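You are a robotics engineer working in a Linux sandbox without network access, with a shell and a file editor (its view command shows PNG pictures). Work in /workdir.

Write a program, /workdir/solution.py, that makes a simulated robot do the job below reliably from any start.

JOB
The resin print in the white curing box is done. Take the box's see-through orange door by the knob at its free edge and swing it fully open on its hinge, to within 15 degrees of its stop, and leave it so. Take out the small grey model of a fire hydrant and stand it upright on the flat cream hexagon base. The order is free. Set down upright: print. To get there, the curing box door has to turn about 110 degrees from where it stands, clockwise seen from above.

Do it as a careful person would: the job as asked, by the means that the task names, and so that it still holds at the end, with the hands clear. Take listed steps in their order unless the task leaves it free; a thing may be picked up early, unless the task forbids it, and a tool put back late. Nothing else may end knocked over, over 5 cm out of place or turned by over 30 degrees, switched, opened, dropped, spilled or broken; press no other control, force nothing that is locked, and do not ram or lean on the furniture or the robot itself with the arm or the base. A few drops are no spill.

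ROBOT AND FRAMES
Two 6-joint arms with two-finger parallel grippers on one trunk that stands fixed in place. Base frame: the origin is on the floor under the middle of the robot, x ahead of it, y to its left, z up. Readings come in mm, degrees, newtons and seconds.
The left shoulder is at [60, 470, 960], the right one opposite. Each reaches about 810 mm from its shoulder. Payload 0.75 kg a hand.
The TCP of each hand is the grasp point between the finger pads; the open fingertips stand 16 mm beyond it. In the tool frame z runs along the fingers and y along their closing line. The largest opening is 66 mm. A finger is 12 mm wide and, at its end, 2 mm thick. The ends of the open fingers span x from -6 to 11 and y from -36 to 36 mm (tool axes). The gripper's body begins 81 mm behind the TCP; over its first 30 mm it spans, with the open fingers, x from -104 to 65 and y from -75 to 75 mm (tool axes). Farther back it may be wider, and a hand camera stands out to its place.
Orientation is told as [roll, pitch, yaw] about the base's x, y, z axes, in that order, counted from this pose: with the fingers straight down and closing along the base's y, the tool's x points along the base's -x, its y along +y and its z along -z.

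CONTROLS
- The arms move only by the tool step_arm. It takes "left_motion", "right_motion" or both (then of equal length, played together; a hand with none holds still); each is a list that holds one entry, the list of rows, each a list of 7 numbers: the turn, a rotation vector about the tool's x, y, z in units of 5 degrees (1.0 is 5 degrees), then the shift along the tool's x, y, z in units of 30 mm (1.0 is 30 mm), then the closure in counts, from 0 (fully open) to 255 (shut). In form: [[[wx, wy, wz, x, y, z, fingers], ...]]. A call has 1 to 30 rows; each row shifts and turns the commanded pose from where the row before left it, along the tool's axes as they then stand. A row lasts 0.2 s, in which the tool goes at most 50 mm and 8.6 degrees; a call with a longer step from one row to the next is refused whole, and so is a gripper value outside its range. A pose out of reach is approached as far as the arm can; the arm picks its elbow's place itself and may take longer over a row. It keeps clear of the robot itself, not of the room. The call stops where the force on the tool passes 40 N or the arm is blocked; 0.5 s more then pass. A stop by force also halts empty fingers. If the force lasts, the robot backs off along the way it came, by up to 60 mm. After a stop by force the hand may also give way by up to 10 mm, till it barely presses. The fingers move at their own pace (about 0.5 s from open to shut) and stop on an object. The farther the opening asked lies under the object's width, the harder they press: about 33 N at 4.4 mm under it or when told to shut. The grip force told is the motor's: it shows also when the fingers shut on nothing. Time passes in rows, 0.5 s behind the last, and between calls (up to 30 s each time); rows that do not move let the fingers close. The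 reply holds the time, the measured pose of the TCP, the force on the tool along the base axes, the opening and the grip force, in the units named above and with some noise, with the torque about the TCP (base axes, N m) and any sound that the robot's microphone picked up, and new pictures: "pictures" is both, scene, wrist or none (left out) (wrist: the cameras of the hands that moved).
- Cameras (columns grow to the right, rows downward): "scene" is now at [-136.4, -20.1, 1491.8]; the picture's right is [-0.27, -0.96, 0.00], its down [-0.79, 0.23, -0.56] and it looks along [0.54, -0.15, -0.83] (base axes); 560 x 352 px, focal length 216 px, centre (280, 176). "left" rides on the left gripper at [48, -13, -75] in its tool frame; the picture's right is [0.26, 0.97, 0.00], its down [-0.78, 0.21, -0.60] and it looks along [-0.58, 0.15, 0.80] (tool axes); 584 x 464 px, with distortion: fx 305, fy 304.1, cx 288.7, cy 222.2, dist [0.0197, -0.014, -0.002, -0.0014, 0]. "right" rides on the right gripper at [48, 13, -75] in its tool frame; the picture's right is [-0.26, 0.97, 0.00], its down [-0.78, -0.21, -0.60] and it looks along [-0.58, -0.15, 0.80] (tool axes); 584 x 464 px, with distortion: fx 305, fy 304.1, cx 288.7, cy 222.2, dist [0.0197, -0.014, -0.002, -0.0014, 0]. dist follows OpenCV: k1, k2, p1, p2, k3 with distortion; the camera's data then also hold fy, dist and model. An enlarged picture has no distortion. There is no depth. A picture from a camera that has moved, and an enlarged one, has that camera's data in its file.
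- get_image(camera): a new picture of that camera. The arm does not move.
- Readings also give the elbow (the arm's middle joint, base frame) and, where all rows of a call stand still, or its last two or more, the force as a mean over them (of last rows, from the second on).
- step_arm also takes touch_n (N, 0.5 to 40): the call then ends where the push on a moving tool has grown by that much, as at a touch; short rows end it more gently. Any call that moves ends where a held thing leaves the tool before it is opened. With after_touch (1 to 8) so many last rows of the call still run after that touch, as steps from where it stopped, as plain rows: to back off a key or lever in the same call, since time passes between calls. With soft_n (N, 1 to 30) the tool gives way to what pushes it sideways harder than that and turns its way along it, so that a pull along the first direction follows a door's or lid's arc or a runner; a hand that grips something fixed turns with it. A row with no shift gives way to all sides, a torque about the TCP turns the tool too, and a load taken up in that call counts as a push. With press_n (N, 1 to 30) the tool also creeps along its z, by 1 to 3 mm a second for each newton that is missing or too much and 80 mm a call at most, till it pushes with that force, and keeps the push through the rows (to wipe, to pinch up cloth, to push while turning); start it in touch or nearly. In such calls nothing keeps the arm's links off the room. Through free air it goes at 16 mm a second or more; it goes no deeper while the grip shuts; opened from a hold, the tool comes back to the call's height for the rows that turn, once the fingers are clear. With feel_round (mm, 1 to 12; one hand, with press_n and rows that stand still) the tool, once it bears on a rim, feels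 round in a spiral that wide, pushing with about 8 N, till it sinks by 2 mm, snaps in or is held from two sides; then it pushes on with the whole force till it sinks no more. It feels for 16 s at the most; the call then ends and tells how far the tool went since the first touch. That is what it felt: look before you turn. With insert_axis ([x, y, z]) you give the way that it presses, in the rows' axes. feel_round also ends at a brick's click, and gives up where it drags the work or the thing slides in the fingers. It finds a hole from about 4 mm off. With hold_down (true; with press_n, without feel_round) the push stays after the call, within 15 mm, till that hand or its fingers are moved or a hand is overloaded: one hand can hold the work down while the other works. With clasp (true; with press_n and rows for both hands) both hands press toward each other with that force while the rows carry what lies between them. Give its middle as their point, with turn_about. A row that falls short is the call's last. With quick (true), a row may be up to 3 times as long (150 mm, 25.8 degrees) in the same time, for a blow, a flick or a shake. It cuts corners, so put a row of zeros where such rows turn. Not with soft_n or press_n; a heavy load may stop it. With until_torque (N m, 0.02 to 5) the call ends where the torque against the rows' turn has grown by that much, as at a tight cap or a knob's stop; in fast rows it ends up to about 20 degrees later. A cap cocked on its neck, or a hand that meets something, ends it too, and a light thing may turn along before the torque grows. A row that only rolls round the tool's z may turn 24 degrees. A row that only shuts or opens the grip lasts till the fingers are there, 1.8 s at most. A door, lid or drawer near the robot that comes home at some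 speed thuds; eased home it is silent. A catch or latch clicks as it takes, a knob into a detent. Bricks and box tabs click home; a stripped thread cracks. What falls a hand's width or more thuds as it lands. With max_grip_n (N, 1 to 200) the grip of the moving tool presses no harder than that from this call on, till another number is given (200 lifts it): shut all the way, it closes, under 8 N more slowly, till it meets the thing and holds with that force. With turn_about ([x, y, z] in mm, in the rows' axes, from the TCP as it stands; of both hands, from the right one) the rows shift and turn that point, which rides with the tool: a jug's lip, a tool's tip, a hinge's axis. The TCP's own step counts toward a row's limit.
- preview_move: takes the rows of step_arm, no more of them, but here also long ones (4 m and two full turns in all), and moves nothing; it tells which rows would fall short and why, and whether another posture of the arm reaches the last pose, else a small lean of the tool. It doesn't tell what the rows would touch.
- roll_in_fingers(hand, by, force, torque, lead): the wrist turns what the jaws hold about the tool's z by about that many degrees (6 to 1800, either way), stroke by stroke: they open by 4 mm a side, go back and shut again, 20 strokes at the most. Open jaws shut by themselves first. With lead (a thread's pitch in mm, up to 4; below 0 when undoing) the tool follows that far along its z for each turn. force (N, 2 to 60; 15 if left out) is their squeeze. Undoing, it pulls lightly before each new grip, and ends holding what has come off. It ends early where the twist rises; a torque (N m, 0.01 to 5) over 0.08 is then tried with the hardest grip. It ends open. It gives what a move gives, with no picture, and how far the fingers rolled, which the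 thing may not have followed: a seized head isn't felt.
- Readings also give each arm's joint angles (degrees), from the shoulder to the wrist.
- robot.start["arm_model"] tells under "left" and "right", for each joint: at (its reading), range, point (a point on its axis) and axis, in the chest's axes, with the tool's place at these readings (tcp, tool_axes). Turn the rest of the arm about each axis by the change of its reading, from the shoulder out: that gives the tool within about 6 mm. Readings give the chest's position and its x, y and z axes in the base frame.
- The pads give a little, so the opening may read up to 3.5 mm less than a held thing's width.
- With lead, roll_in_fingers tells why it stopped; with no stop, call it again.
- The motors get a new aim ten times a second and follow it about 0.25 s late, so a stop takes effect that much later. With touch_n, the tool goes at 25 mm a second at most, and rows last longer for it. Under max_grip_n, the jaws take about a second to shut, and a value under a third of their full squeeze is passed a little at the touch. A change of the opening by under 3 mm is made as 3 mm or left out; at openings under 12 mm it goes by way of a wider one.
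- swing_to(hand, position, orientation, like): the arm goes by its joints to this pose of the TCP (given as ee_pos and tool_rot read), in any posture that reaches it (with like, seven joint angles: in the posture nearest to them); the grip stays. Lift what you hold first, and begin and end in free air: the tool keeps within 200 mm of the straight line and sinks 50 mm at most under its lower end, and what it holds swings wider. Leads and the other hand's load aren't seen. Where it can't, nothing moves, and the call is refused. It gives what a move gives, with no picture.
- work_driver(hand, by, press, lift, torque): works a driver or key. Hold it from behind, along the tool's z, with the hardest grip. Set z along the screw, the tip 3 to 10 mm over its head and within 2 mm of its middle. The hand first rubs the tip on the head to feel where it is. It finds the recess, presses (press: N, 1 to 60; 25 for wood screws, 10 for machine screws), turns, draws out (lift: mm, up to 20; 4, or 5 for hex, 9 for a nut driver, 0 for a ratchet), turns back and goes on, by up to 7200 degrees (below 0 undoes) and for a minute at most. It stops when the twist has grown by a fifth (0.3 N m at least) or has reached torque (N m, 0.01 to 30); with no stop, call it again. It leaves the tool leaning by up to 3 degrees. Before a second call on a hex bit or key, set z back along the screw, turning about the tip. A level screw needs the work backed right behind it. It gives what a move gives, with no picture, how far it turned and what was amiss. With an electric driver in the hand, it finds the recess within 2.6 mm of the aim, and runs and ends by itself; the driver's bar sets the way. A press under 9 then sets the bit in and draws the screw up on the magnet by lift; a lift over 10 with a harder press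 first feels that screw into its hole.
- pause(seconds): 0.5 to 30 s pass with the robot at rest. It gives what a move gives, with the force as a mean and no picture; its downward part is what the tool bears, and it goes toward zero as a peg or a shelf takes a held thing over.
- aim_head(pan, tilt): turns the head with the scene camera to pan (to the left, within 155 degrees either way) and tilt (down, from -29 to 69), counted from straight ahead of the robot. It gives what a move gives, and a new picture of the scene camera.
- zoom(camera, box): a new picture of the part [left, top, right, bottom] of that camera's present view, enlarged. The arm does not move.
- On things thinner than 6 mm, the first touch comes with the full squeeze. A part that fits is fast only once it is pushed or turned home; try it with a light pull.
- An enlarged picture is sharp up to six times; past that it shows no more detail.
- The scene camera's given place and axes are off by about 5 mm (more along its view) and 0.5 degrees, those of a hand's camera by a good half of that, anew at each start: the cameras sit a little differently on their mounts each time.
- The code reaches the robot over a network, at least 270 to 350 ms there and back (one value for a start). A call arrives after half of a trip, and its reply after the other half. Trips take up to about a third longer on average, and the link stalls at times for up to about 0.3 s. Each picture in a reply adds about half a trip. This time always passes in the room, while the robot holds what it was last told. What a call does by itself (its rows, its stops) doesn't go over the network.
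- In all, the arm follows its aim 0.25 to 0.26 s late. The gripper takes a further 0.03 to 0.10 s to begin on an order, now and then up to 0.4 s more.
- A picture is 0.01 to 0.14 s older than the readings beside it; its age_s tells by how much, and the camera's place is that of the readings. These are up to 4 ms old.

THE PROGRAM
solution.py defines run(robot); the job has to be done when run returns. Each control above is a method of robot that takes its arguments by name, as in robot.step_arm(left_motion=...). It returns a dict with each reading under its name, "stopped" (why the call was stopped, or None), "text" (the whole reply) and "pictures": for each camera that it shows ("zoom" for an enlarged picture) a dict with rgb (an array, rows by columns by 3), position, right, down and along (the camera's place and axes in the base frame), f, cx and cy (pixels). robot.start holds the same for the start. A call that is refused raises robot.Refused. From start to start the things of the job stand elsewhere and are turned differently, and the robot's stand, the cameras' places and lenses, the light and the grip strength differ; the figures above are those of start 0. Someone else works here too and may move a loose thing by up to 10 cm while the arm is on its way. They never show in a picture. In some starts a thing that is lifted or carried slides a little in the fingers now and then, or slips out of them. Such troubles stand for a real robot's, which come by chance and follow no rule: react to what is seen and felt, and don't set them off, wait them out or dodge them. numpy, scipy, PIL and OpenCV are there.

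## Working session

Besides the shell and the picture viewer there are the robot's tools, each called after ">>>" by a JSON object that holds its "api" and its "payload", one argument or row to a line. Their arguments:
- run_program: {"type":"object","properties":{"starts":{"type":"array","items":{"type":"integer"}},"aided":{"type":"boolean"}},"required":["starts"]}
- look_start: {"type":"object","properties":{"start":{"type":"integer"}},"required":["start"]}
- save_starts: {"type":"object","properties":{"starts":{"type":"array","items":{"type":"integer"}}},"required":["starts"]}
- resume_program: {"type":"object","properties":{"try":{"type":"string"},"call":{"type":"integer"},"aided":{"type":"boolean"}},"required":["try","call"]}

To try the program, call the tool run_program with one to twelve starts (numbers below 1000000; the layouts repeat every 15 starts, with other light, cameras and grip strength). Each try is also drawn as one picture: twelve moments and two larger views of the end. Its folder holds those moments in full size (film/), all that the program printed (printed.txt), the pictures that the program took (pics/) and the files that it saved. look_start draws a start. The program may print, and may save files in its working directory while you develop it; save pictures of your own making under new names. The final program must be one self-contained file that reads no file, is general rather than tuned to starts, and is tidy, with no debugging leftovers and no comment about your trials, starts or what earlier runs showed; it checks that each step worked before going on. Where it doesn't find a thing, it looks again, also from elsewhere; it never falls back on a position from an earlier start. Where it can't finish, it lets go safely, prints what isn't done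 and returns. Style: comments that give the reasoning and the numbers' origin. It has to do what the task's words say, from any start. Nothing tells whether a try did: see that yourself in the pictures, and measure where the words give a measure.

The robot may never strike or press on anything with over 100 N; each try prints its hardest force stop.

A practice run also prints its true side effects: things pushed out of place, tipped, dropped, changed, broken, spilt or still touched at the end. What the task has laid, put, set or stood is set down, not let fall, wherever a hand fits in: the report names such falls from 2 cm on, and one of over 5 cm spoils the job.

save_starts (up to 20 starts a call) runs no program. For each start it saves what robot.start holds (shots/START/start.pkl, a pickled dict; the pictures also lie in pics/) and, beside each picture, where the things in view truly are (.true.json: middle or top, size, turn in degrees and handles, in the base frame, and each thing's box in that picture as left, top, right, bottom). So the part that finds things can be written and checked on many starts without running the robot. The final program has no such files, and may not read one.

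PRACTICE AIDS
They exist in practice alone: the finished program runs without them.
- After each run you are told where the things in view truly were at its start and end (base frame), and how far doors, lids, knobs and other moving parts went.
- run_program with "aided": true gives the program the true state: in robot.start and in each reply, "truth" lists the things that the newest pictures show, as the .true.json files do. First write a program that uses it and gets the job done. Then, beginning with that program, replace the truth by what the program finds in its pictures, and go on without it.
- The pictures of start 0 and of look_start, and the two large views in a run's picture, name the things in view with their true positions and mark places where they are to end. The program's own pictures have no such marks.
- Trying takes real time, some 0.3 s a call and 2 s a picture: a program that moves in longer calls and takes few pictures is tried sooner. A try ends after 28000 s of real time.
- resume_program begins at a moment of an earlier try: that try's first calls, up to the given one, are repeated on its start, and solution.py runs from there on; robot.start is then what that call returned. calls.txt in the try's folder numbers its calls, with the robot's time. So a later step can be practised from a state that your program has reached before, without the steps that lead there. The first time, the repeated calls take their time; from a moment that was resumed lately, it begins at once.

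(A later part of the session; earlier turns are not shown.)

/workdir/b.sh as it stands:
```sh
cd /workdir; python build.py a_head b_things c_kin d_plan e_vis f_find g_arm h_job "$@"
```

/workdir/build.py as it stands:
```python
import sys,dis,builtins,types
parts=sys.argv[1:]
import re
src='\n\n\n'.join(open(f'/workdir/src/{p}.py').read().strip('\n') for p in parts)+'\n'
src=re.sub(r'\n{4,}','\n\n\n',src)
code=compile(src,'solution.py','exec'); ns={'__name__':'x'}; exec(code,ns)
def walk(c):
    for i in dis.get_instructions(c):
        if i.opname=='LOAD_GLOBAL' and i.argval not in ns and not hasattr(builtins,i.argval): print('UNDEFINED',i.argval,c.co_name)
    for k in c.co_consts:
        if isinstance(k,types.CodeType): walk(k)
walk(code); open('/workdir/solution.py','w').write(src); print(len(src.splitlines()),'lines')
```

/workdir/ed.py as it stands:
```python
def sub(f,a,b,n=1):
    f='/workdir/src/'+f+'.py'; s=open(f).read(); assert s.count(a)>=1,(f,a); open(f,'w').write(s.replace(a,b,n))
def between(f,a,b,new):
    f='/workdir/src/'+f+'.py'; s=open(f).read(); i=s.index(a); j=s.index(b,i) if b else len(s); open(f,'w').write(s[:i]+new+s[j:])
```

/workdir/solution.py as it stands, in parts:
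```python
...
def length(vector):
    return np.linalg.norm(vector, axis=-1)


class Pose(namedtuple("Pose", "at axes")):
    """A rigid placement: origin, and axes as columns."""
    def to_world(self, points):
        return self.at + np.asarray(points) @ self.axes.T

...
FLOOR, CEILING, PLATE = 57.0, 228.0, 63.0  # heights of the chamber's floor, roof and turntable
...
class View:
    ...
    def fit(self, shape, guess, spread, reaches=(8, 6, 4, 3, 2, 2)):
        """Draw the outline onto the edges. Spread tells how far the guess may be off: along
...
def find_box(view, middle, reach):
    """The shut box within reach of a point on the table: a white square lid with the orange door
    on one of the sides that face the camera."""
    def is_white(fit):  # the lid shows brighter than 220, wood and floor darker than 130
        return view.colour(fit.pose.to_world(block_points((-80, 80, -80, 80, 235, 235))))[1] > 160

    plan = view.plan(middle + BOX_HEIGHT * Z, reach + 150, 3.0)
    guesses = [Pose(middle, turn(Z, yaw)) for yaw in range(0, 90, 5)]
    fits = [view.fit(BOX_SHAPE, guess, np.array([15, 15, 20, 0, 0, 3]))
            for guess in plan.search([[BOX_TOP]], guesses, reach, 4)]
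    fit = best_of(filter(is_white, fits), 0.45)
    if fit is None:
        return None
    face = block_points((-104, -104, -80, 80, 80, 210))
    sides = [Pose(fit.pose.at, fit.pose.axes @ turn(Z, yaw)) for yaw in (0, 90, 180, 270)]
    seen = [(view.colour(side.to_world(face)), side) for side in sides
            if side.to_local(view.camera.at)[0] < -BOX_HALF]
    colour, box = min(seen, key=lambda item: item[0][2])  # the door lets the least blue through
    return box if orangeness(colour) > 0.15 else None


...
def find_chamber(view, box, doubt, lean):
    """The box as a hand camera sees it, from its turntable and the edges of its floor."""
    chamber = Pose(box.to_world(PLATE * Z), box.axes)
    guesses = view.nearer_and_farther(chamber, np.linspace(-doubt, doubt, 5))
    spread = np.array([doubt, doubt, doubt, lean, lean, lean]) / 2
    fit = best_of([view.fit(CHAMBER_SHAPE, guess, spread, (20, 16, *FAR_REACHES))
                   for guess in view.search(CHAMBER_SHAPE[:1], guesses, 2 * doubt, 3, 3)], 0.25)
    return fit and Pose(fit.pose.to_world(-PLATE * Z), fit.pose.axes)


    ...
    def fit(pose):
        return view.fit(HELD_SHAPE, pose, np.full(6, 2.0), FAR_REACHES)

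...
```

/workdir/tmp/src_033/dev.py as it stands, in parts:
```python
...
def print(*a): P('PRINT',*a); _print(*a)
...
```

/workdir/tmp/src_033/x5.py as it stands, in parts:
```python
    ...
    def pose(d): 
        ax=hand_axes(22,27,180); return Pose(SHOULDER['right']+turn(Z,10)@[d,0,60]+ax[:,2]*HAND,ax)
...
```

>>> {"api": "run_program", "payload": {
  "starts": [48,42,37,1008,1017,1005],
  "aided": true
}}

```text
start 48: the program ran to its end; ended at 277 s after 115 calls; force stops 0; side effects: none; picture: runs/035_start48/film.png
truly, at the start (base frame, mm): curing box door middle [509.0, -63.0, 906.0], turned to 0.0 degrees (shut 0.0, open 110.0); bare hexagon base middle [660.0, -188.0, 767.0], turned -44.0 degrees; curing box middle [580.0, 14.0, 877.0], turned 45.0 degrees; start key middle [551.0, -99.0, 793.0], slid to -0.0 (shut 0.0, open 2.0)
truly, at the end (base frame, mm): curing box door middle [345.0, -40.0, 906.0], turned to 106.6 degrees (shut 0.0, open 110.0); hydrant print middle [661.0, -187.0, 802.0], turned 53.0 degrees; bare hexagon base middle [660.0, -188.0, 767.0], turned -44.0 degrees
truly, parts that move: curing box door turns from 0 (shut) to 110 (open) degrees: 0 at the start, 0 to 106.6 on the way, 106.6 at the end; start key slides from 0 (shut) to 2 (open) mm: -0 at the start, -0 to -0 on the way, -0 at the end; shaker switch turns from -9 (shut) to 9 (open) degrees: -9 at the start, -9 to -9 on the way, -9 at the end; shaker cup slides from 0 (shut) to 4 (open) mm: -0 at the start, -0 to -0 on the way, -0 at the end; turntable switch turns from -9 (shut) to 9 (open) degrees: -9 at the start, -9 to -9 on the way, -9 at the end; curing plate turns from 0 (shut) to 360 (open) degrees: 0 at the start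, -0.6 to 0 on the way, -0.6 at the end; turntable platter turns from 0 (shut) to 360 (open) degrees: -0 at the start, -0 to -0 on the way, -0 at the end
The print is not where it stood; backing out to look again.
The print is not where it stood; backing out to look again.
The door is open.
The print stands on the base.

start 42: the program ran to its end; ended at 168 s after 81 calls; force stops 0; side effects: none; picture: runs/035_start42/film.png
truly, at the start (base frame, mm): curing box door middle [509.0, -63.0, 906.0], turned to 0.0 degrees (shut 0.0, open 110.0); bare hexagon base middle [646.0, -168.0, 767.0], turned 105.0 degrees; curing box middle [580.0, 14.0, 877.0], turned 45.0 degrees; start key middle [551.0, -99.0, 793.0], slid to -0.0 (shut 0.0, open 2.0)
truly, at the end (base frame, mm): curing box door middle [344.0, -39.0, 906.0], turned to 108.0 degrees (shut 0.0, open 110.0); hydrant print middle [647.0, -166.0, 802.0], turned 57.0 degrees; bare hexagon base middle [646.0, -168.0, 767.0], turned 105.0 degrees
truly, parts that move: curing box door turns from 0 (shut) to 110 (open) degrees: 0 at the start, 0 to 108 on the way, 108 at the end; start key slides from 0 (shut) to 2 (open) mm: -0 at the start, -0 to -0 on the way, -0 at the end; shaker switch turns from -9 (shut) to 9 (open) degrees: -9 at the start, -9 to -9 on the way, -9 at the end; shaker cup slides from 0 (shut) to 4 (open) mm: -0 at the start, -0 to -0 on the way, -0 at the end; turntable switch turns from -9 (shut) to 9 (open) degrees: -9 at the start, -9 to -9 on the way, -9 at the end; curing plate turns from 0 (shut) to 360 (open) degrees: -0.1 at the start, -1.3 to -0.1 on the way, -1.3 at the end
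The door is open.
The print stands on the base.

start 37: the program ran to its end; ended at 259 s after 104 calls; force stops 0; side effects: none; picture: runs/035_start37/film.png
truly, at the start (base frame, mm): curing box door middle [544.0, -27.0, 906.0], turned to 0.0 degrees (shut 0.0, open 110.0); bare hexagon base middle [702.0, -229.0, 767.0], turned -72.0 degrees; curing box middle [615.0, 49.0, 877.0], turned 45.0 degrees; start key middle [587.0, -64.0, 793.0], slid to -0.0 (shut 0.0, open 2.0)
truly, at the end (base frame, mm): curing box door middle [379.0, 0.0, 906.0], turned to 106.9 degrees (shut 0.0, open 110.0); hydrant print middle [704.0, -229.0, 802.0], turned -21.0 degrees; bare hexagon base middle [702.0, -229.0, 767.0], turned -72.0 degrees
truly, parts that move: curing box door turns from 0 (shut) to 110 (open) degrees: 0 at the start, 0 to 106.9 on the way, 106.9 at the end; start key slides from 0 (shut) to 2 (open) mm: -0 at the start, -0 to -0 on the way, -0 at the end; shaker switch turns from -9 (shut) to 9 (open) degrees: -9 at the start, -9 to -9 on the way, -9 at the end; shaker cup slides from 0 (shut) to 4 (open) mm: -0 at the start, -0 to -0 on the way, -0 at the end; turntable switch turns from -9 (shut) to 9 (open) degrees: -9 at the start, -9 to -9 on the way, -9 at the end; curing plate turns from 0 (shut) to 360 (open) degrees: 0.2 at the start, 0.2 to 0.9 on the way, 0.9 at the end
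The print is not where it stood; backing out to look again.
The door is open.
The print stands on the base.

start 1008: the program ran to its end; ended at 230 s after 94 calls; force stops 0; side effects: none; picture: runs/035_start1008/film.png
truly, at the start (base frame, mm): curing box door middle [509.0, -63.0, 906.0], turned to 0.0 degrees (shut 0.0, open 110.0); bare hexagon base middle [660.0, -188.0, 767.0], turned -44.0 degrees; curing box middle [580.0, 14.0, 877.0], turned 45.0 degrees
truly, at the end (base frame, mm): curing box door middle [344.0, -34.0, 906.0], turned to 106.1 degrees (shut 0.0, open 110.0); hydrant print middle [662.0, -186.0, 802.0], turned 51.0 degrees; bare hexagon base middle [660.0, -188.0, 767.0], turned -44.0 degrees
truly, parts that move: curing box door turns from 0 (shut) to 110 (open) degrees: 0 at the start, 0 to 106.1 on the way, 106.1 at the end; start key slides from 0 (shut) to 2 (open) mm: -0 at the start, -0 to -0 on the way, -0 at the end; shaker switch turns from -9 (shut) to 9 (open) degrees: -9 at the start, -9 to -9 on the way, -9 at the end; shaker cup slides from 0 (shut) to 4 (open) mm: -0 at the start, -0 to -0 on the way, -0 at the end; turntable switch turns from -9 (shut) to 9 (open) degrees: -9 at the start, -9 to -9 on the way, -9 at the end; curing plate turns from 0 (shut) to 360 (open) degrees: 0.1 at the start, -1.8 to 0.3 on the way, -1.8 at the end; turntable platter turns from 0 (shut) to 360 (open) degrees: -0 at the start, -0 to -0 on the way, -0 at the end
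The print is not where it stood; backing out to look again.
The door is open.
The print stands on the base.

start 1017: the program ran to its end; ended at 210 s after 91 calls; force stops 0; side effects: none; picture: runs/035_start1017/film.png
truly, at the start (base frame, mm): curing box door middle [509.0, -63.0, 906.0], turned to 0.0 degrees (shut 0.0, open 110.0); bare hexagon base middle [646.0, -168.0, 767.0], turned 105.0 degrees; curing box middle [580.0, 14.0, 877.0], turned 45.0 degrees; start key middle [551.0, -99.0, 793.0], slid to -0.0 (shut 0.0, open 2.0)
truly, at the end (base frame, mm): curing box door middle [345.0, -36.0, 906.0], turned to 106.3 degrees (shut 0.0, open 110.0); hydrant print middle [647.0, -167.0, 802.0], turned 78.0 degrees; bare hexagon base middle [646.0, -168.0, 767.0], turned 105.0 degrees
truly, parts that move: curing box door turns from 0 (shut) to 110 (open) degrees: 0 at the start, 0 to 106.3 on the way, 106.3 at the end; start key slides from 0 (shut) to 2 (open) mm: -0 at the start, -0 to -0 on the way, -0 at the end; shaker switch turns from -9 (shut) to 9 (open) degrees: -9 at the start, -9 to -9 on the way, -9 at the end; shaker cup slides from 0 (shut) to 4 (open) mm: -0 at the start, -0 to -0 on the way, -0 at the end; turntable switch turns from -9 (shut) to 9 (open) degrees: -9 at the start, -9 to -9 on the way, -9 at the end; curing plate turns from 0 (shut) to 360 (open) degrees: 0.1 at the start, 0.1 to 2.1 on the way, 1.8 at the end
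The door is open.
The print stands on the base.

start 1005: the program ran to its end; ended at 183 s after 83 calls; force stops 0; side effects: none; picture: runs/035_start1005/film.png
truly, at the start (base frame, mm): curing box door middle [473.0, -27.0, 906.0], turned to 0.0 degrees (shut 0.0, open 110.0); bare hexagon base middle [618.0, -214.0, 767.0], turned -30.0 degrees; curing box middle [544.0, 49.0, 877.0], turned 45.0 degrees; start key middle [516.0, -64.0, 793.0], slid to -0.0 (shut 0.0, open 2.0)
truly, at the end (base frame, mm): curing box door middle [310.0, -1.0, 906.0], turned to 105.5 degrees (shut 0.0, open 110.0); hydrant print middle [616.0, -213.0, 802.0], turned 85.0 degrees; bare hexagon base middle [618.0, -214.0, 767.0], turned -30.0 degrees
truly, parts that move: curing box door turns from 0 (shut) to 110 (open) degrees: 0 at the start, 0 to 105.5 on the way, 105.5 at the end; start key slides from 0 (shut) to 2 (open) mm: -0 at the start, -0 to -0 on the way, -0 at the end; shaker switch turns from -9 (shut) to 9 (open) degrees: -9 at the start, -9 to -9 on the way, -9 at the end; shaker cup slides from 0 (shut) to 4 (open) mm: -0 at the start, -0 to -0 on the way, -0 at the end; turntable switch turns from -9 (shut) to 9 (open) degrees: -9 at the start, -9 to -9 on the way, -9 at the end; curing plate turns from 0 (shut) to 360 (open) degrees: -0 at the start, -0 to 2.1 on the way, 2.1 at the end
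The door is open.
The print stands on the base.
```

```bash
cd /workdir && for s in 48 42 37 1008 1017 1005; do echo "== $s"; grep -nE "PRINT|carry|STOPPED|REFUSED" runs/035_start$s/dev.txt | cut -c1-170; done; echo; grep -A12 "forced flip" runs/035_start42/dev.txt | cut -c1-190; echo; grep -E "find_print|find_chamber|TRUE hyd|PRINT|plan_reach" runs/035_start48/dev.txt | cut -c1-170 | head -60
```

```text
== 48
53:PRINT The print is not where it stood; backing out to look again.
80:PRINT The print is not where it stood; backing out to look again.
124:plan_carry None 2.1
125:plan_carry (np.float64(69.14126030170497), 41.0) 0.6
126:  carry: top in box [ -82.3 -199.3   15.1] hand_tilt 34.3 held [-27.9   8.4  28.9] q [ 41.  27. 111. 147.  15.  27.]
151:PRINT The door is open.
152:PRINT The print stands on the base.
== 42
70:plan_carry None 0.5
71:plan_carry (np.float64(58.65514111185913), 41.0) 0.5
72:  carry: top in box [ -76.1 -176.3   11.3] hand_tilt 30.4 held [-24.    0.1  23.1] q [ 41.  29. 113. 162.  21.  13.]
98:PRINT The door is open.
99:PRINT The print stands on the base.
== 37
61:PRINT The print is not where it stood; backing out to look again.
94:plan_carry (np.float64(-4.816293264417105), 41.0) 0.6
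95:   PRINT forced flip
97:plan_carry (np.float64(-4.816293264417105), 41.0) 0.6
98:  carry: top in box [-157.1 -235.   -10.2] hand_tilt 46.0 held [-18.6   4.5  23.4] q [ 43.  30.  98.  83. -10.  83.]
130:PRINT The door is open.
131:PRINT The print stands on the base.
== 1008
53:PRINT The print is not where it stood; backing out to look again.
91:plan_carry None 0.9
92:plan_carry (np.float64(59.029975761034486), 41.0) 0.6
93:  carry: top in box [ -81.4 -200.9   15.1] hand_tilt 35.1 held [-22.5   7.7  13.8] q [ 40.  29. 108. 145.  14.  30.]
117:PRINT The door is open.
118:PRINT The print stands on the base.
== 1017
77:plan_carry (np.float64(69.69648427197804), 41.0) 0.9
78:   PRINT forced flip
80:plan_carry (np.float64(69.69648427197804), 41.0) 0.9
81:  carry: top in box [ -82.6 -174.5   18.8] hand_tilt 29.8 held [-21.7   2.2  17.6] q [ 42.  24. 110. -87. -10. -87.]
110:PRINT The door is open.
111:PRINT The print stands on the base.
== 1005
73:plan_carry (np.float64(83.06843618111355), 41.0) 1.6
74:   PRINT forced flip
76:plan_carry (np.float64(83.06843618111355), 41.0) 1.6
77:  carry: top in box [-147.6 -226.9   12.7] hand_tilt 46.0 held [-16.6   8.5  22.8] q [ 48.  24. 108. -87. -10. -87.]
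103:PRINT The door is open.
104:PRINT The print stands on the base.


   TRUE hydrant prin [543.0, -20.0, 851.0] [-49.5   1.4  91. ] tilt 0 yaw 45.0
[12] find_print [0.28, 0.28, 0.27] None
plan_reach [-4.3 -5.3 28.5] head -9 tilt 30 camtop True q [  45.   31.  109. -161.   21.  -14.] 2.1
[13] find_chamber [0.69, 0.54, 0.35] [579.2  -1.3 758.6] moved [ -3.3 -25.5   4.3] [-1.1  0.5 -1.6]
[13] find_print [0.81, 0.81, 0.5] [543.8 -34.5 822. ] moved [-36.  -34.4   0.4] [ 0.3 -0.1  0. ]
plan_reach [-3.5 -5.3 29.5] head -12 tilt 45 camtop True q [  44.   27.  104.  -57.   10. -115.] 2.1
[14] find_chamber [0.4, 0.4, 0.4] [575.3  11.  769.1] moved [-3.8 12.3 10.5] [ 2.  -3.8 -1.2]
[14] find_print [0.27, 0.25, 0.21] None
   TRUE hydrant prin [595.0, 47.0, 851.0] [34.6 12.  91. ] tilt 0 yaw 47.0
[15] find_chamber [0.7, 0.7, 0.7] [571.3  13.1 762.4] moved [-4.   2.  -6.6] [-0.5  3.4  2.5]
[15] find_print [0.14, 0.11, 0.09] None
PRINT The print is not where it stood; backing out to look again.
[16] find_chamber [0.68, 0.62, 0.54] [579.4  -1.1 758.1] moved [  8.1 -14.1  -4.4] [-1.3  0.3 -1.2]
[16] find_print [0.76, 0.76, 0.74] [598.5  31.9 820. ] moved [18.5 32.1 -1. ] [ 0.2 -0.1 -0. ]
plan_reach [-7.5 -1.2 30.9] head 9 tilt 33 camtop True q [ 39.  27. 111. 140.  18.  30.] 3.8
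[17] find_chamber [0.59, 0.55, 0.46] [576.   -0.3 756.8] moved [-3.4  0.8 -1.3] [-0.4 -0.4  0. ]
[17] find_print [] None
[18] find_chamber [0.58, 0.58, 0.57] [576.8   1.  757.4] moved [0.8 1.3 0.6] [ 0.4  0.  -0.4]
[18] find_print [0.12, 0.09, 0.08] None
[19] find_chamber [0.62, 0.62, 0.62] [577.2   1.4 759.7] moved [0.4 0.4 2.4] [-0.1  0.1 -0. ]
[19] find_print [0.34, 0.18, 0.16] None
[20] find_chamber [0.58, 0.57, 0.55] [578.8   4.2 762.8] moved [1.5 2.9 3.1] [ 0.5 -0.5 -0.1]
[20] find_print [0.75, 0.26, 0.24] [596.9  36.2 825.4] moved [-0.4 -0.4  0.2] [0.2 0.3 0. ]
[21] find_chamber [0.44, 0.44, 0.44] [579.    7.1 763.8] moved [0.2 2.9 1. ] [-0.7 -0.1  0.4]
[21] find_print [0.78, 0.32, 0.28] [596.8  38.1 826.7] moved [ 0.1 -1.9  0.7] [0.7 0.1 0. ]
[22] find_chamber [0.19, 0.16, 0.14] None
[22] find_print [0.73, 0.42, 0.23] [595.9  40.  826.6] moved [-0.9  2.  -0.1] [0.7 0.2 0. ]
[23] find_chamber [0.32, 0.15, 0.13] [589.5   7.9 751.7] moved [ 10.5   0.8 -12.1] [-1.4 -1.2  0.1]
[23] find_print [0.39, 0.38, 0.2] None
PRINT The print is not where it stood; backing out to look again.
[24] find_chamber [0.54, 0.54, 0.54] [578.4  -1.4 758. ] moved [-11.1  -9.2   6.3] [ 2.1  1.6 -0.1]
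[24] find_print [0.79, 0.78, 0.78] [598.   31.9 820.4] moved [19.6 32.9 -0.6] [-0.1  0.3 -0. ]
plan_reach [-7.5 -0.8 30.9] head 6 tilt 33 camtop True q [ 40.  27. 112. 151.  18.  22.] 4.2
[25] find_chamber [0.51, 0.47, 0.45] [576.1  -0.8 757.8] moved [-2.3  0.5 -0.2] [-0.6 -0.6 -0.4]
[25] find_print [0.05, 0.04, 0.04] None
[26] find_chamber [0.61, 0.61, 0.58] [575.1   1.3 755.9] moved [-1.   2.1 -1.9] [0.1 1.1 0.2]
[26] find_print [0.17, 0.09, 0.08] None
[27] find_chamber [0.6, 0.6, 0.49] [576.2   1.4 758.9] moved [1.1 0.1 3. ] [-0.1  0.  -0.2]
[27] find_print [0.36, 0.26, 0.17] None
[28] find_chamber [0.56, 0.56, 0.33] [578.8   4.8 763.2] moved [2.6 3.4 4.3] [ 0.7 -0.7 -0.2]
[28] find_print [0.69, 0.31, 0.26] [596.9  36.7 825.8] moved [-1.6 -1.2  0.1] [0.1 0.1 0. ]
[29] find_chamber [0.48, 0.47, 0.45] [578.1   6.8 764.4] moved [-0.7  2.   1.2] [-0.2  0.7  0.8]
[29] find_print [0.74, 0.24, 0.2] [596.2  38.6 826.6] moved [-0.4 -0.6 -0.1] [-0.7  0.  -0. ]
[30] find_chamber [0.37, 0.15, 0.14] [578.    9.2 764.6] moved [-0.1  2.4  0.2] [-0.3  0.7  0.4]
[30] find_print [0.64, 0.43, 0.23] [596.   40.7 825.7] moved [-0.6 -0.7 -0.7] [-0.2 -0.8 -0. ]
[31] find_chamber [0.34, 0.31, 0.16] [577.3  10.8 763.2] moved [-0.6  1.6 -1.4] [ 0.7 -1.6 -0.4]
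[31] find_print [0.7, 0.38, 0.21] [595.8  40.9 826.6] moved [ 1.9 -0.5  1.4] [0.1 0.2 0. ]
   TRUE hydrant prin [598.0, 46.0, 852.0] [36.1  9.2 92. ] tilt 0 yaw 46.0
   TRUE hydrant prin [470.0, -71.0, 855.0] [-137.2   17.    95. ] tilt 15 yaw 44.0
   TRUE hydrant prin [634.0, -245.0, 828.0] [-143.5 -221.3   68. ] tilt 7 yaw 52.0
   TRUE hydrant prin [661.0, -186.0, 829.0] [ -82.7 -198.7   69. ] tilt 6 yaw 52.0
   TRUE hydrant prin [662.0, -187.0, 819.0] [ -82.7 -200.1   59. ] tilt 7 yaw 52.0
   TRUE hydrant prin [663.0, -187.0, 818.0] [ -82.  -200.8   58. ] tilt 6 yaw 52.0
   TRUE hydrant prin [662.0, -187.0, 814.0] [ -82.7 -200.1   54. ] tilt 7 yaw 52.0
   TRUE hydrant prin [661.0, -187.0, 804.0] [ -83.4 -199.4   44. ] tilt 6 yaw 52.0
   TRUE hydrant prin [661.0, -187.0, 802.0] [ -83.4 -199.4   42. ] tilt 0 yaw 53.0
[41] find_print [0.78, 0.78, 0.78] [ 664.4 -176.7  769.9] moved [ 2.7 -0.8 -1. ] [-0.2 -0.3  0. ]
PRINT The door is open.
PRINT The print stands on the base.
```

```bash
cd /workdir && sed -n 74,90p runs/035_start1017/dev.txt | cut -c1-190; cat > t33.py <<'E'
import glob,re,numpy as np
rows=[]
for f in sorted(glob.glob('runs/0[23]*/dev.txt'))+sorted(glob.glob('runs/01[5-9]*/dev.txt')):
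    L=open(f).read().splitlines(); inside=False; seq=[]
    for i,l in enumerate(L):
        if l.startswith('plan_reach') and 'None' not in l: inside='next'
        if 'PRINT' in l or 'find_held' in l or 'find_base' in l: inside=False
        m=re.match(r'\[\d+\] find_chamber \[([\d.]+).*?\] \[(.*?)\] moved \[(.*?)\] \[(.*?)\]',l)
        if m:
            d=np.array(m[3].split(),float); r=np.array(m[4].split(),float)
            pr='None' not in L[i+1]
            seq.append((f.split('/')[1],l.split()[0],float(m[1]),d,r,pr,inside))
    for a,b in zip(seq,seq[1:]+[None]): rows.append((*a,None if b is None else b[3]))
print(len(rows))
for r in rows:
    s=np.linalg.norm(r[3])
    if r[2]<0.25+s/96 and s<21: print(r[0],r[1],r[2],round(s),r[3],r[4],'print',r[5],'next',r[7])
E
python t33.py
```

```text
  r #68 t=165.7 [ 469.4 -102.   846.7] err [-2.7 -1.1 -7. ] [-0.4  0.7  0.1] F [11 12 -9] q [  45   30  114 -161   24  -13] op 32.8
[21] find_held [0.66] [ 474.  -101.3  819.1] moved [ 0.3  0.4 -0. ] [ 0.7 -0.7  1.1]
plan_bend_over ([ 0.1
plan_carry (np.float64(69.69648427197804), 41.0) 0.9
   PRINT forced flip
plan_bend_over ([ 0.1
plan_carry (np.float64(69.69648427197804), 41.0) 0.9
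  carry: top in box [ -82.6 -174.5   18.8] hand_tilt 29.8 held [-21.7   2.2  17.6] q [ 42.  24. 110. -87. -10. -87.]
   TRUE hydrant prin [485.0, -138.0, 860.0] [-173.9  -41.   100. ] tilt 16 yaw 40.0
  r #71 t=176.0 [ 475.3 -140.6  857. ] err [-0.8 -0.5 -0.7] [-0.2 -0.  -0.2] F [ 2  3 -8] q [ 42  24 110 -87  10 -87] op 32.8
   TRUE hydrant prin [440.0, -84.0, 860.0] [-167.6   29.   100. ] tilt 19 yaw 59.0
  swing right [ 42.  24. 110. -87.  10. -87.] [ 42.  24. 110. -87. -10. -87.] [ 42.  25. 110. -85. -10. -89.]
   TRUE hydrant prin [618.0, -231.0, 828.0] [-145.7 -200.8   68. ] tilt 13 yaw 80.0
  r #73 t=182.4 [ 609.5 -235.4  827.5] err [-2.1  0.8  0.5] [-0.2  0.   0.1] F [-19  -2   5] q [  11   46   78 -117  -47 -101] op 32.7
[22] find_held [0.72] [ 612.  -236.7  799.3] moved [ 0.8  0.4 -0.3] [-0.3 -0.1  0.6]
[23] find_base [0.57, 0.57, 0.57] [ 639.  -169.5  764.4] moved [1.4 2.7 6.8] up [ 0.9 -1.6]
   TRUE hydrant prin [644.0, -163.0, 834.0] [ -79.2 -171.1   74. ] tilt 12 yaw 80.0
702
023_start23 [14] 0.38 17 [-0.9 10.5 13.4] [ 2.6 -4.8 -1.9] print False next [-4.   2.3 -8.1]
023_start26 [16] 0.37 17 [  0.9 -13.6  10.9] [-4.3 -4.3 -4.2] print False next [  2.6   8.6 -10.9]
023_start27 [15] 0.33 8 [2.9 0.8 7.3] [ 1.  -3.8 -2.9] print False next [-4.   2.  -5.4]
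034_start48 [14] 0.4 16 [-3.8 12.1 10.4] [ 2.  -3.8 -1.3] print False next [-4.1  1.8 -6.5]
035_start1005 [15] 0.32 14 [ 7.8  2.8 11.3] [ 2.4 -4.8 -2.5] print False next [-3.2 -0.6 -7.7]
035_start1008 [14] 0.39 16 [-2.9  9.9 11.7] [ 2.1 -3.9 -1.5] print False next [-5.6  2.5 -8.2]
035_start37 [16] 0.43 20 [-19.3   3.9   4. ] [-0.1 -5.6 -0.2] print False next [ 4.2  4.7 -4.5]
035_start48 [14] 0.4 17 [-3.8 12.3 10.5] [ 2.  -3.8 -1.2] print False next [-4.   2.  -6.6]
035_start48 [23] 0.32 16 [ 10.5   0.8 -12.1] [-1.4 -1.2  0.1] print False next [-11.1  -9.2   6.3]
019_start4 [15] 0.39 17 [-9.8 12.9  4. ] [ 2.8 -3.8 -0.2] print False next [ 0.9  1.4 -3.3]
019_start5 [14] 0.29 11 [ 7.6 -1.9  7.3] [ 0.5 -4.4 -3.1] print False next [-6.1  5.3 -5.5]
```

```bash
cd /workdir && cat > /tmp/e.py <<'E'
import sys; sys.path.insert(0,'/workdir')
from ed import *
sub('f_find','''    return fit and Pose(fit.pose.to_world(-PLATE * Z), fit.pose.axes)
''','''    if fit is None:
        return None
    seen = Pose(fit.pose.to_world(-PLATE * Z), fit.pose.axes)
    # A fit that is both poor and far from the guess lies on the wrong edges.
    return seen if fit.quality > 0.25 + length(seen.at - box.at) / (12 * doubt) else None
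''')
E
python /tmp/e.py; sed -i 's/if r\[2\]<0.25+s\/96 and s<21/if r[2]<0.25+s\/300+0.08 and s>=21/' t33.py; python t33.py; sh b.sh; awk 'length>100' solution.py; cp solution.py tmp/final_c.py; rm -rf tmp/src_036; cp -r src tmp/src_036; grep -n "def plan_bend_over" -B42 -A18 solution.py
```

```text
702
021_start7 [62] 0.37 26 [-13.5  20.9   7.9] [-0.8 -2.7  1.6] print False next [26.7 -7.  10.6]
023_start29 [18] 0.37 28 [-25.6 -10.1  -0.3] [-2.4  3.7 -0.7] print False next [  3.   22.8 -10.6]
030_start37 [15] 0.43 31 [-29.2   2.    9.4] [-3.6 -1.3  6.3] print False next [16.2 10.3 -8.2]
035_start37 [14] 0.41 29 [-27.9  -0.9   9.1] [-5.9 -2.7  5.1] print False next [30.9  0.1  0.2]
1617 lines
496-        if any(joint_room([q]) > PINCH and clearance(side, [q], things) - 12 > PINCH
497-               for q in postures(side, setting_pose(top, held, heading, tilt))):
498-            yield heading, tilt, 4 + (tilt - least) / 3 if tilt > least else 0
499-
500-
501-def plan_carry(side, box, angle, top, held, q):
502-    """((heading, tilt), joints along the way) from q to 70 mm short of the base's top or beside it,
503-    where the print does not hide it from the hand's camera; or None. In case it slips, the print
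504-    travels low, and near the box rather than near the table's edge."""
505-    start, inward = forward(side, q)[0], box.axes[:, 0]
506-    things = obstacles(box, angle)[1:]  # the height over the table is given by the base
507-    sink = (top.at[2] + CARRY - start.to_world(held.at)[2]) * Z
508-    cramp = max(-joint_room([q]), 0)  # the first steps need be no roomier than the start
509-    best, best_score = None, -np.inf
510-    for (heading, tilt, cost), early, aside, (wide, round_corner) in itertools.product(
511-            setting_attitudes(side, box, top, held, things), (0, 0.5), (0, -30, 30, -60),
512-            ((0, False), (25, False), (0, True))):
513-        end = setting_pose(top, held, heading, tilt)
514-        hover = end.shifted(CARRY * Z - 70 * turn(Z, heading + aside) @ X)
515-        # A base beside the box is reached by way of a place in front of the box's corner.
516-        depth = round_corner * max((hover.at - start.at) @ inward, 0)
517-        corner = hover.shifted(-(wide + depth) * inward)
518-        swing = wrap(bearing(start.axes[:, 2]) - heading)
519-        cost += early + wide / 15 + 2 * round_corner + abs(swing) / 50 + abs(aside) / 30
520-        cost += max(STRIP - box.to_local(corner.to_world(held.at))[0], 0) / 4
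521-        if 15 - cost <= best_score:
522-            continue
523-        # Early is the share of its turn that the hand makes while it sinks.
524-        low = Pose(start.at + sink - wide * inward, turn(Z, swing * (1 - early)) @ hover.axes)
525-        way = joint_path(side, through([start, low, corner, hover], 20)[1:], q)
526-        setting = through([hover, end.shifted(CARRY * Z), end, end.backed(60)], 30)
527-        rest = joint_path(side, setting, way[-1])
528-        room = min(joint_room(way[:4]) + cramp, joint_room((way + rest)[4:]), 15)
529-        if room > PINCH and room - cost > best_score:
530-            feet = [forward(side, joints)[0].to_world(held.at) for joints in way + rest[:4]]
531-            room = min(room, clearance(side, way[2::2] + rest, things) - 12,
532-                       distance(feet, things) - 35)
533-            if room > PINCH and room - cost > best_score:
534-                best, best_score = ((heading, tilt), way), room - cost
535-    return best
536-
537-
538:def plan_bend_over(side, q, held, things):
539-    """(joints along the way to a nearly straight wrist, joints with it bent the other way), or
540-    None. With the camera on top the two rolls add up to half a turn, so their ranges leave the hand
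541-    no way from one side of the forearm's line to the other but through that line."""
542-    roll = (q[3] + q[5]) / 2  # a quarter turn each: the wrist bends sideways
543-    for back in (20, 50):
544-        arm = arm_joints(side, forward(side, q)[0].backed(back).at, FOREARM + HAND)
545-        near, far = (np.r_[arm, roll, bend * np.sign(q[4]), roll] for bend in (10, -10))
546-        way = joint_line(q, near)
547-        path = way + joint_line(near, far)
548-        load = [forward(side, joints)[0].times(held).to_world(GRIP.at) for joints in path]
549-        room = min(clearance(side, path, things), distance(load, things, PRINT_REACH))
550-        if room > 8 and joint_room([far]) > 0:
551-            return way, far
552-    return None
553-
554-
555-# ---------------------------------------------------------------------------------------------
556-# Planning for a print that has slipped out onto the table. Lying, it can be stood up only from a
```

>>> {"api": "run_program", "payload": {
  "starts": [54,55,56,57,59,60,61,62,63,64,65,148]
}}

```text
start 54: the program ran to its end; ended at 192 s after 85 calls; force stops 0; side effects: none; picture: runs/036_start54/film.png
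truly, at the start (base frame, mm): curing box door middle [473.0, -27.0, 906.0], turned to 0.0 degrees (shut 0.0, open 110.0); bare hexagon base middle [622.0, -263.0, 767.0], turned 133.0 degrees; curing box middle [544.0, 49.0, 877.0], turned 45.0 degrees
truly, at the end (base frame, mm): curing box door middle [312.0, -9.0, 906.0], turned to 104.2 degrees (shut 0.0, open 110.0); hydrant print middle [623.0, -261.0, 802.0], turned 8.0 degrees; bare hexagon base middle [622.0, -263.0, 767.0], turned 133.0 degrees
truly, parts that move: curing box door turns from 0 (shut) to 110 (open) degrees: 0 at the start, 0 to 104.2 on the way, 104.2 at the end; start key slides from 0 (shut) to 2 (open) mm: -0 at the start, -0 to -0 on the way, -0 at the end; shaker switch turns from -9 (shut) to 9 (open) degrees: -9 at the start, -9 to -9 on the way, -9 at the end; shaker cup slides from 0 (shut) to 4 (open) mm: -0 at the start, -0 to -0 on the way, -0 at the end; turntable switch turns from -9 (shut) to 9 (open) degrees: -9 at the start, -9 to -9 on the way, -9 at the end; curing plate turns from 0 (shut) to 360 (open) degrees: 0 at the start, -0.3 to 0.6 on the way, -0.3 at the end
The door is open.
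The print stands on the base.

start 55: the program ran to its end; ended at 207 s after 95 calls; force stops 0; side effects: none; picture: runs/036_start55/film.png
truly, at the start (base frame, mm): curing box door middle [473.0, 43.0, 906.0], turned to 0.0 degrees (shut 0.0, open 110.0); bare hexagon base middle [624.0, -184.0, 767.0], turned 25.0 degrees; curing box middle [544.0, 120.0, 877.0], turned 45.0 degrees
truly, at the end (base frame, mm): curing box door middle [310.0, 69.0, 906.0], turned to 106.4 degrees (shut 0.0, open 110.0); hydrant print middle [619.0, -183.0, 802.0], turned 18.0 degrees; bare hexagon base middle [624.0, -184.0, 767.0], turned 25.0 degrees
truly, parts that move: curing box door turns from 0 (shut) to 110 (open) degrees: 0 at the start, 0 to 106.4 on the way, 106.4 at the end; start key slides from 0 (shut) to 2 (open) mm: -0 at the start, -0 to -0 on the way, -0 at the end; shaker switch turns from -9 (shut) to 9 (open) degrees: -9 at the start, -9 to -9 on the way, -9 at the end; shaker cup slides from 0 (shut) to 4 (open) mm: -0 at the start, -0 to -0 on the way, -0 at the end; turntable switch turns from -9 (shut) to 9 (open) degrees: -9 at the start, -9 to -9 on the way, -9 at the end; curing plate turns from 0 (shut) to 360 (open) degrees: 0 at the start, 0 to 1.2 on the way, 1.2 at the end; turntable platter turns from 0 (shut) to 360 (open) degrees: -0 at the start, -0 to -0 on the way, -0 at the end
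The print is not where it stood; backing out to look again.
The door is open.
The print stands on the base.

start 56: the program ran to its end; ended at 179 s after 84 calls; force stops 0; side effects: none; picture: runs/036_start56/film.png
truly, at the start (base frame, mm): curing box door middle [515.0, -54.0, 906.0], turned to 0.0 degrees (shut 0.0, open 110.0); bare hexagon base middle [602.0, -325.0, 767.0], turned -162.0 degrees; start key middle [520.0, -110.0, 793.0], slid to -0.0 (shut 0.0, open 2.0); curing box middle [620.0, -50.0, 877.0], turned 0.0 degrees
truly, at the end (base frame, mm): curing box door middle [417.0, 76.0, 906.0], turned to 105.0 degrees (shut 0.0, open 110.0); hydrant print middle [605.0, -322.0, 802.0], turned -16.0 degrees; bare hexagon base middle [602.0, -325.0, 767.0], turned -162.0 degrees
truly, parts that move: curing box door turns from 0 (shut) to 110 (open) degrees: 0 at the start, 0 to 105 on the way, 105 at the end; start key slides from 0 (shut) to 2 (open) mm: -0 at the start, -0 to -0 on the way, -0 at the end; shaker switch turns from -9 (shut) to 9 (open) degrees: -9 at the start, -9 to -9 on the way, -9 at the end; shaker cup slides from 0 (shut) to 4 (open) mm: -0 at the start, -0 to -0 on the way, -0 at the end; turntable switch turns from -9 (shut) to 9 (open) degrees: -9 at the start, -9 to -9 on the way, -9 at the end; curing plate turns from 0 (shut) to 360 (open) degrees: -0 at the start, -0 to 1.4 on the way, 1.4 at the end
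The door is open.
The print stands on the base.

start 57: the program ran to its end; ended at 193 s after 85 calls; force stops 0; side effects: none; picture: runs/036_start57/film.png
truly, at the start (base frame, mm): curing box door middle [509.0, -63.0, 906.0], turned to 0.0 degrees (shut 0.0, open 110.0); hydrant print middle [543.0, -20.0, 851.0], turned 45.0 degrees; bare hexagon base middle [646.0, -168.0, 767.0], turned 105.0 degrees; curing box middle [580.0, 14.0, 877.0], turned 45.0 degrees
truly, at the end (base frame, mm): curing box door middle [345.0, -37.0, 906.0], turned to 107.8 degrees (shut 0.0, open 110.0); hydrant print middle [646.0, -166.0, 802.0], turned 51.0 degrees; bare hexagon base middle [646.0, -168.0, 767.0], turned 105.0 degrees
truly, parts that move: curing box door turns from 0 (shut) to 110 (open) degrees: 0 at the start, 0 to 107.8 on the way, 107.8 at the end; start key slides from 0 (shut) to 2 (open) mm: -0 at the start, -0 to -0 on the way, -0 at the end; shaker switch turns from -9 (shut) to 9 (open) degrees: -9 at the start, -9 to -9 on the way, -9 at the end; shaker cup slides from 0 (shut) to 4 (open) mm: -0 at the start, -0 to -0 on the way, -0 at the end; turntable switch turns from -9 (shut) to 9 (open) degrees: -9 at the start, -9 to -9 on the way, -9 at the end; curing plate turns from 0 (shut) to 360 (open) degrees: -0.2 at the start, -1.4 to 1.3 on the way, 1.3 at the end
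The print is not where it stood; backing out to look again.
The door is open.
The print stands on the base.

start 59: the program ran to its end; ended at 177 s after 81 calls; force stops 0; side effects: none; picture: runs/036_start59/film.png
truly, at the start (base frame, mm): curing box door middle [473.0, -27.0, 906.0], turned to 0.0 degrees (shut 0.0, open 110.0); bare hexagon base middle [693.0, -337.0, 767.0], turned -106.0 degrees; curing box middle [544.0, 49.0, 877.0], turned 45.0 degrees; start key middle [516.0, -64.0, 793.0], slid to -0.0 (shut 0.0, open 2.0)
truly, at the end (base frame, mm): curing box door middle [311.0, -4.0, 906.0], turned to 105.7 degrees (shut 0.0, open 110.0); hydrant print middle [696.0, -335.0, 802.0], turned 5.0 degrees; bare hexagon base middle [693.0, -337.0, 767.0], turned -106.0 degrees
truly, parts that move: curing box door turns from 0 (shut) to 110 (open) degrees: 0 at the start, 0 to 105.7 on the way, 105.7 at the end; start key slides from 0 (shut) to 2 (open) mm: -0 at the start, -0 to -0 on the way, -0 at the end; shaker switch turns from -9 (shut) to 9 (open) degrees: -9 at the start, -9 to -9 on the way, -9 at the end; shaker cup slides from 0 (shut) to 4 (open) mm: -0 at the start, -0 to -0 on the way, -0 at the end; turntable switch turns from -9 (shut) to 9 (open) degrees: -9 at the start, -9 to -9 on the way, -9 at the end; curing plate turns from 0 (shut) to 360 (open) degrees: 0 at the start, 0 to 1.3 on the way, 1.3 at the end
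The door is open.
The print stands on the base.

start 60: the program ran to its end; ended at 187 s after 86 calls; force stops 0; side effects: none; picture: runs/036_start60/film.png
truly, at the start (base frame, mm): curing box door middle [473.0, -27.0, 906.0], turned to 0.0 degrees (shut 0.0, open 110.0); bare hexagon base middle [618.0, -214.0, 767.0], turned -30.0 degrees; curing box middle [544.0, 49.0, 877.0], turned 45.0 degrees; start key middle [516.0, -64.0, 793.0], slid to -0.0 (shut 0.0, open 2.0)
truly, at the end (base frame, mm): curing box door middle [314.0, -8.0, 906.0], turned to 105.8 degrees (shut 0.0, open 110.0); hydrant print middle [620.0, -212.0, 802.0], turned 8.0 degrees; bare hexagon base middle [618.0, -214.0, 767.0], turned -30.0 degrees
truly, parts that move: curing box door turns from 0 (shut) to 110 (open) degrees: 0 at the start, 0 to 105.8 on the way, 105.8 at the end; start key slides from 0 (shut) to 2 (open) mm: -0 at the start, -0 to -0 on the way, -0 at the end; shaker switch turns from -9 (shut) to 9 (open) degrees: -9 at the start, -9 to -9 on the way, -9 at the end; shaker cup slides from 0 (shut) to 4 (open) mm: -0 at the start, -0 to -0 on the way, -0 at the end; turntable switch turns from -9 (shut) to 9 (open) degrees: -9 at the start, -9 to -9 on the way, -9 at the end; curing plate turns from 0 (shut) to 360 (open) degrees: -1.4 at the start, -1.4 to 0.4 on the way, 0.4 at the end
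The door is open.
The print stands on the base.

start 61: the program ran to its end; ended at 172 s after 79 calls; force stops 0; side effects: none; picture: runs/036_start61/film.png
truly, at the start (base frame, mm): curing box door middle [509.0, -63.0, 906.0], turned to 0.0 degrees (shut 0.0, open 110.0); bare hexagon base middle [725.0, -289.0, 767.0], turned -119.0 degrees; curing box middle [580.0, 14.0, 877.0], turned 45.0 degrees
truly, at the end (base frame, mm): curing box door middle [348.0, -44.0, 906.0], turned to 104.8 degrees (shut 0.0, open 110.0); hydrant print middle [725.0, -287.0, 802.0], turned 44.0 degrees; bare hexagon base middle [725.0, -289.0, 767.0], turned -119.0 degrees
truly, parts that move: curing box door turns from 0 (shut) to 110 (open) degrees: 0 at the start, 0 to 104.8 on the way, 104.8 at the end; start key slides from 0 (shut) to 2 (open) mm: -0 at the start, -0 to -0 on the way, -0 at the end; shaker switch turns from -9 (shut) to 9 (open) degrees: -9 at the start, -9 to -9 on the way, -9 at the end; shaker cup slides from 0 (shut) to 4 (open) mm: -0 at the start, -0 to -0 on the way, -0 at the end; turntable switch turns from -9 (shut) to 9 (open) degrees: -9 at the start, -9 to -9 on the way, -9 at the end; curing plate turns from 0 (shut) to 360 (open) degrees: -0.3 at the start, -0.8 to -0 on the way, -0.6 at the end
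The door is open.
The print stands on the base.

start 62: the program ran to its end; ended at 165 s after 81 calls; force stops 0; side effects: none; picture: runs/036_start62/film.png
truly, at the start (base frame, mm): curing box door middle [465.0, -4.0, 906.0], turned to 0.0 degrees (shut 0.0, open 110.0); bare hexagon base middle [512.0, -172.0, 767.0], turned -169.0 degrees; curing box middle [570.0, 0.0, 877.0], turned 0.0 degrees
truly, at the end (base frame, mm): curing box door middle [368.0, 129.0, 906.0], turned to 105.7 degrees (shut 0.0, open 110.0); hydrant print middle [512.0, -169.0, 802.0], turned 24.0 degrees; bare hexagon base middle [512.0, -172.0, 767.0], turned -169.0 degrees
truly, parts that move: curing box door turns from 0 (shut) to 110 (open) degrees: 0 at the start, 0 to 105.7 on the way, 105.7 at the end; start key slides from 0 (shut) to 2 (open) mm: -0 at the start, -0 to -0 on the way, -0 at the end; shaker switch turns from -9 (shut) to 9 (open) degrees: -9 at the start, -9 to -9 on the way, -9 at the end; shaker cup slides from 0 (shut) to 4 (open) mm: -0 at the start, -0 to -0 on the way, -0 at the end; turntable switch turns from -9 (shut) to 9 (open) degrees: -9 at the start, -9 to -9 on the way, -9 at the end; curing plate turns from 0 (shut) to 360 (open) degrees: 0 at the start, 0 to 1.7 on the way, 1.7 at the end
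The door is open.
The print stands on the base.

start 63: the program ran to its end; ended at 205 s after 87 calls; force stops 0; side effects: none; picture: runs/036_start63/film.png
truly, at the start (base frame, mm): curing box door middle [509.0, -63.0, 906.0], turned to 0.0 degrees (shut 0.0, open 110.0); bare hexagon base middle [660.0, -188.0, 767.0], turned -44.0 degrees; curing box middle [580.0, 14.0, 877.0], turned 45.0 degrees; start key middle [551.0, -99.0, 793.0], slid to -0.0 (shut 0.0, open 2.0)
truly, at the end (base frame, mm): curing box door middle [345.0, -37.0, 906.0], turned to 106.9 degrees (shut 0.0, open 110.0); hydrant print middle [660.0, -190.0, 802.0], turned 67.0 degrees; bare hexagon base middle [660.0, -188.0, 767.0], turned -44.0 degrees
truly, parts that move: curing box door turns from 0 (shut) to 110 (open) degrees: 0 at the start, 0 to 106.9 on the way, 106.9 at the end; start key slides from 0 (shut) to 2 (open) mm: -0 at the start, -0 to -0 on the way, -0 at the end; shaker switch turns from -9 (shut) to 9 (open) degrees: -9 at the start, -9 to -9 on the way, -9 at the end; shaker cup slides from 0 (shut) to 4 (open) mm: -0 at the start, -0 to -0 on the way, -0 at the end; turntable switch turns from -9 (shut) to 9 (open) degrees: -9 at the start, -9 to -9 on the way, -9 at the end; curing plate turns from 0 (shut) to 360 (open) degrees: -0.1 at the start, -0.1 to 3.1 on the way, 3.1 at the end
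The door is open.
The print stands on the base.

start 64: the program ran to its end; ended at 195 s after 93 calls; force stops 0; side effects: none; picture: runs/036_start64/film.png
truly, at the start (base frame, mm): curing box door middle [438.0, 8.0, 906.0], turned to 0.0 degrees (shut 0.0, open 110.0); bare hexagon base middle [669.0, -267.0, 767.0], turned -21.0 degrees; curing box middle [509.0, 84.0, 877.0], turned 45.0 degrees; start key middle [481.0, -29.0, 793.0], slid to -0.0 (shut 0.0, open 2.0)
truly, at the end (base frame, mm): curing box door middle [273.0, 32.0, 906.0], turned to 106.9 degrees (shut 0.0, open 110.0); hydrant print middle [670.0, -270.0, 802.0], turned -20.0 degrees; bare hexagon base middle [669.0, -267.0, 767.0], turned -21.0 degrees
truly, parts that move: curing box door turns from 0 (shut) to 110 (open) degrees: 0 at the start, 0 to 106.9 on the way, 106.9 at the end; start key slides from 0 (shut) to 2 (open) mm: -0 at the start, -0 to -0 on the way, -0 at the end; shaker switch turns from -9 (shut) to 9 (open) degrees: -9 at the start, -9 to -9 on the way, -9 at the end; shaker cup slides from 0 (shut) to 4 (open) mm: -0 at the start, -0 to -0 on the way, -0 at the end; turntable switch turns from -9 (shut) to 9 (open) degrees: -9 at the start, -9 to -9 on the way, -9 at the end; curing plate turns from 0 (shut) to 360 (open) degrees: 0 at the start, 0 to 1.3 on the way, 1.3 at the end
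The print is not where it stood; backing out to look again.
The door is open.
The print stands on the base.

start 65: the program ran to its end; ended at 186 s after 80 calls; force stops 0; side effects: none; picture: runs/036_start65/film.png
truly, at the start (base frame, mm): curing box door middle [509.0, -63.0, 906.0], turned to 0.0 degrees (shut 0.0, open 110.0); bare hexagon base middle [624.0, -200.0, 767.0], turned 116.0 degrees; curing box middle [580.0, 14.0, 877.0], turned 45.0 degrees
truly, at the end (base frame, mm): curing box door middle [345.0, -36.0, 906.0], turned to 106.8 degrees (shut 0.0, open 110.0); hydrant print middle [623.0, -198.0, 802.0], turned 42.0 degrees; bare hexagon base middle [624.0, -200.0, 767.0], turned 116.0 degrees
truly, parts that move: curing box door turns from 0 (shut) to 110 (open) degrees: 0 at the start, 0 to 106.8 on the way, 106.8 at the end; start key slides from 0 (shut) to 2 (open) mm: -0 at the start, -0 to -0 on the way, -0 at the end; shaker switch turns from -9 (shut) to 9 (open) degrees: -9 at the start, -9 to -9 on the way, -9 at the end; shaker cup slides from 0 (shut) to 4 (open) mm: -0 at the start, -0 to -0 on the way, -0 at the end; turntable switch turns from -9 (shut) to 9 (open) degrees: -9 at the start, -9 to -9 on the way, -9 at the end; curing plate turns from 0 (shut) to 360 (open) degrees: 0.1 at the start, 0.1 to 1.6 on the way, 1.1 at the end
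The door is open.
The print stands on the base.

start 148: the program ran to its end; ended at 547 s after 250 calls; force stops 0; side effects: fresh hydrant tipped; fresh hydrant was dropped, not set down; picture: runs/036_start148/film.png
truly, at the start (base frame, mm): curing box door middle [304.0, 316.0, 906.0], turned to 0.0 degrees (shut 0.0, open 110.0); bare hexagon base middle [628.0, 337.0, 767.0], turned 20.0 degrees; curing box middle [301.0, 421.0, 877.0], turned 89.0 degrees; bell print middle [415.0, 585.0, 782.0], turned 110.0 degrees; rough round base middle [495.0, 510.0, 764.0], turned 90.0 degrees; unpainted plaque middle [570.0, 515.0, 762.0], turned 6.0 degrees; turntable switch middle [505.0, 688.0, 777.0], turned to -9.0 degrees (shut -9.0, open 9.0); shaker cup middle [685.0, 580.0, 841.0], slid to -0.0 (shut 0.0, open 4.0)
truly, at the end (base frame, mm): curing box door middle [193.0, 189.0, 906.0], turned to 106.1 degrees (shut 0.0, open 110.0); hydrant print middle [294.0, 259.0, 776.0], turned -179.0 degrees; bare hexagon base middle [628.0, 337.0, 767.0], turned 20.0 degrees
truly, parts that move: curing box door turns from 0 (shut) to 110 (open) degrees: 0 at the start, 0 to 106.1 on the way, 106.1 at the end; turntable switch turns from -9 (shut) to 9 (open) degrees: -9 at the start, -9 to -9 on the way, -9 at the end; shaker cup slides from 0 (shut) to 4 (open) mm: -0 at the start, -0 to -0 on the way, -0 at the end; start key slides from 0 (shut) to 2 (open) mm: -0 at the start, -0 to -0 on the way, -0 at the end; shaker switch turns from -9 (shut) to 9 (open) degrees: -9 at the start, -9 to -9 on the way, -9 at the end; turntable platter turns from 0 (shut) to 360 (open) degrees: -0 at the start, -0 to -0 on the way,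 -0 at the end; curing plate turns from 0 (shut) to 360 (open) degrees: -0.3 at the start, -0.3 to -0.1 on the way, -0.1 at the end
Trouble: the left arm stopped in row 10 (left hand): the held thing left the tool; the commanded pose is now the measured one.
Trouble: it found no way there; nothing moved.
Trouble: it found no way there; nothing moved.
Trouble: it found no way there; nothing moved.
Trouble: it found no way there; nothing moved.
Trouble: it found no way there; nothing moved.
Trouble: it found no way there; nothing moved.
Trouble: it found no way there; nothing moved.
Trouble: it found no way there; nothing moved.
The door is open.
Not done: the print has not been seen standing on the base.
```

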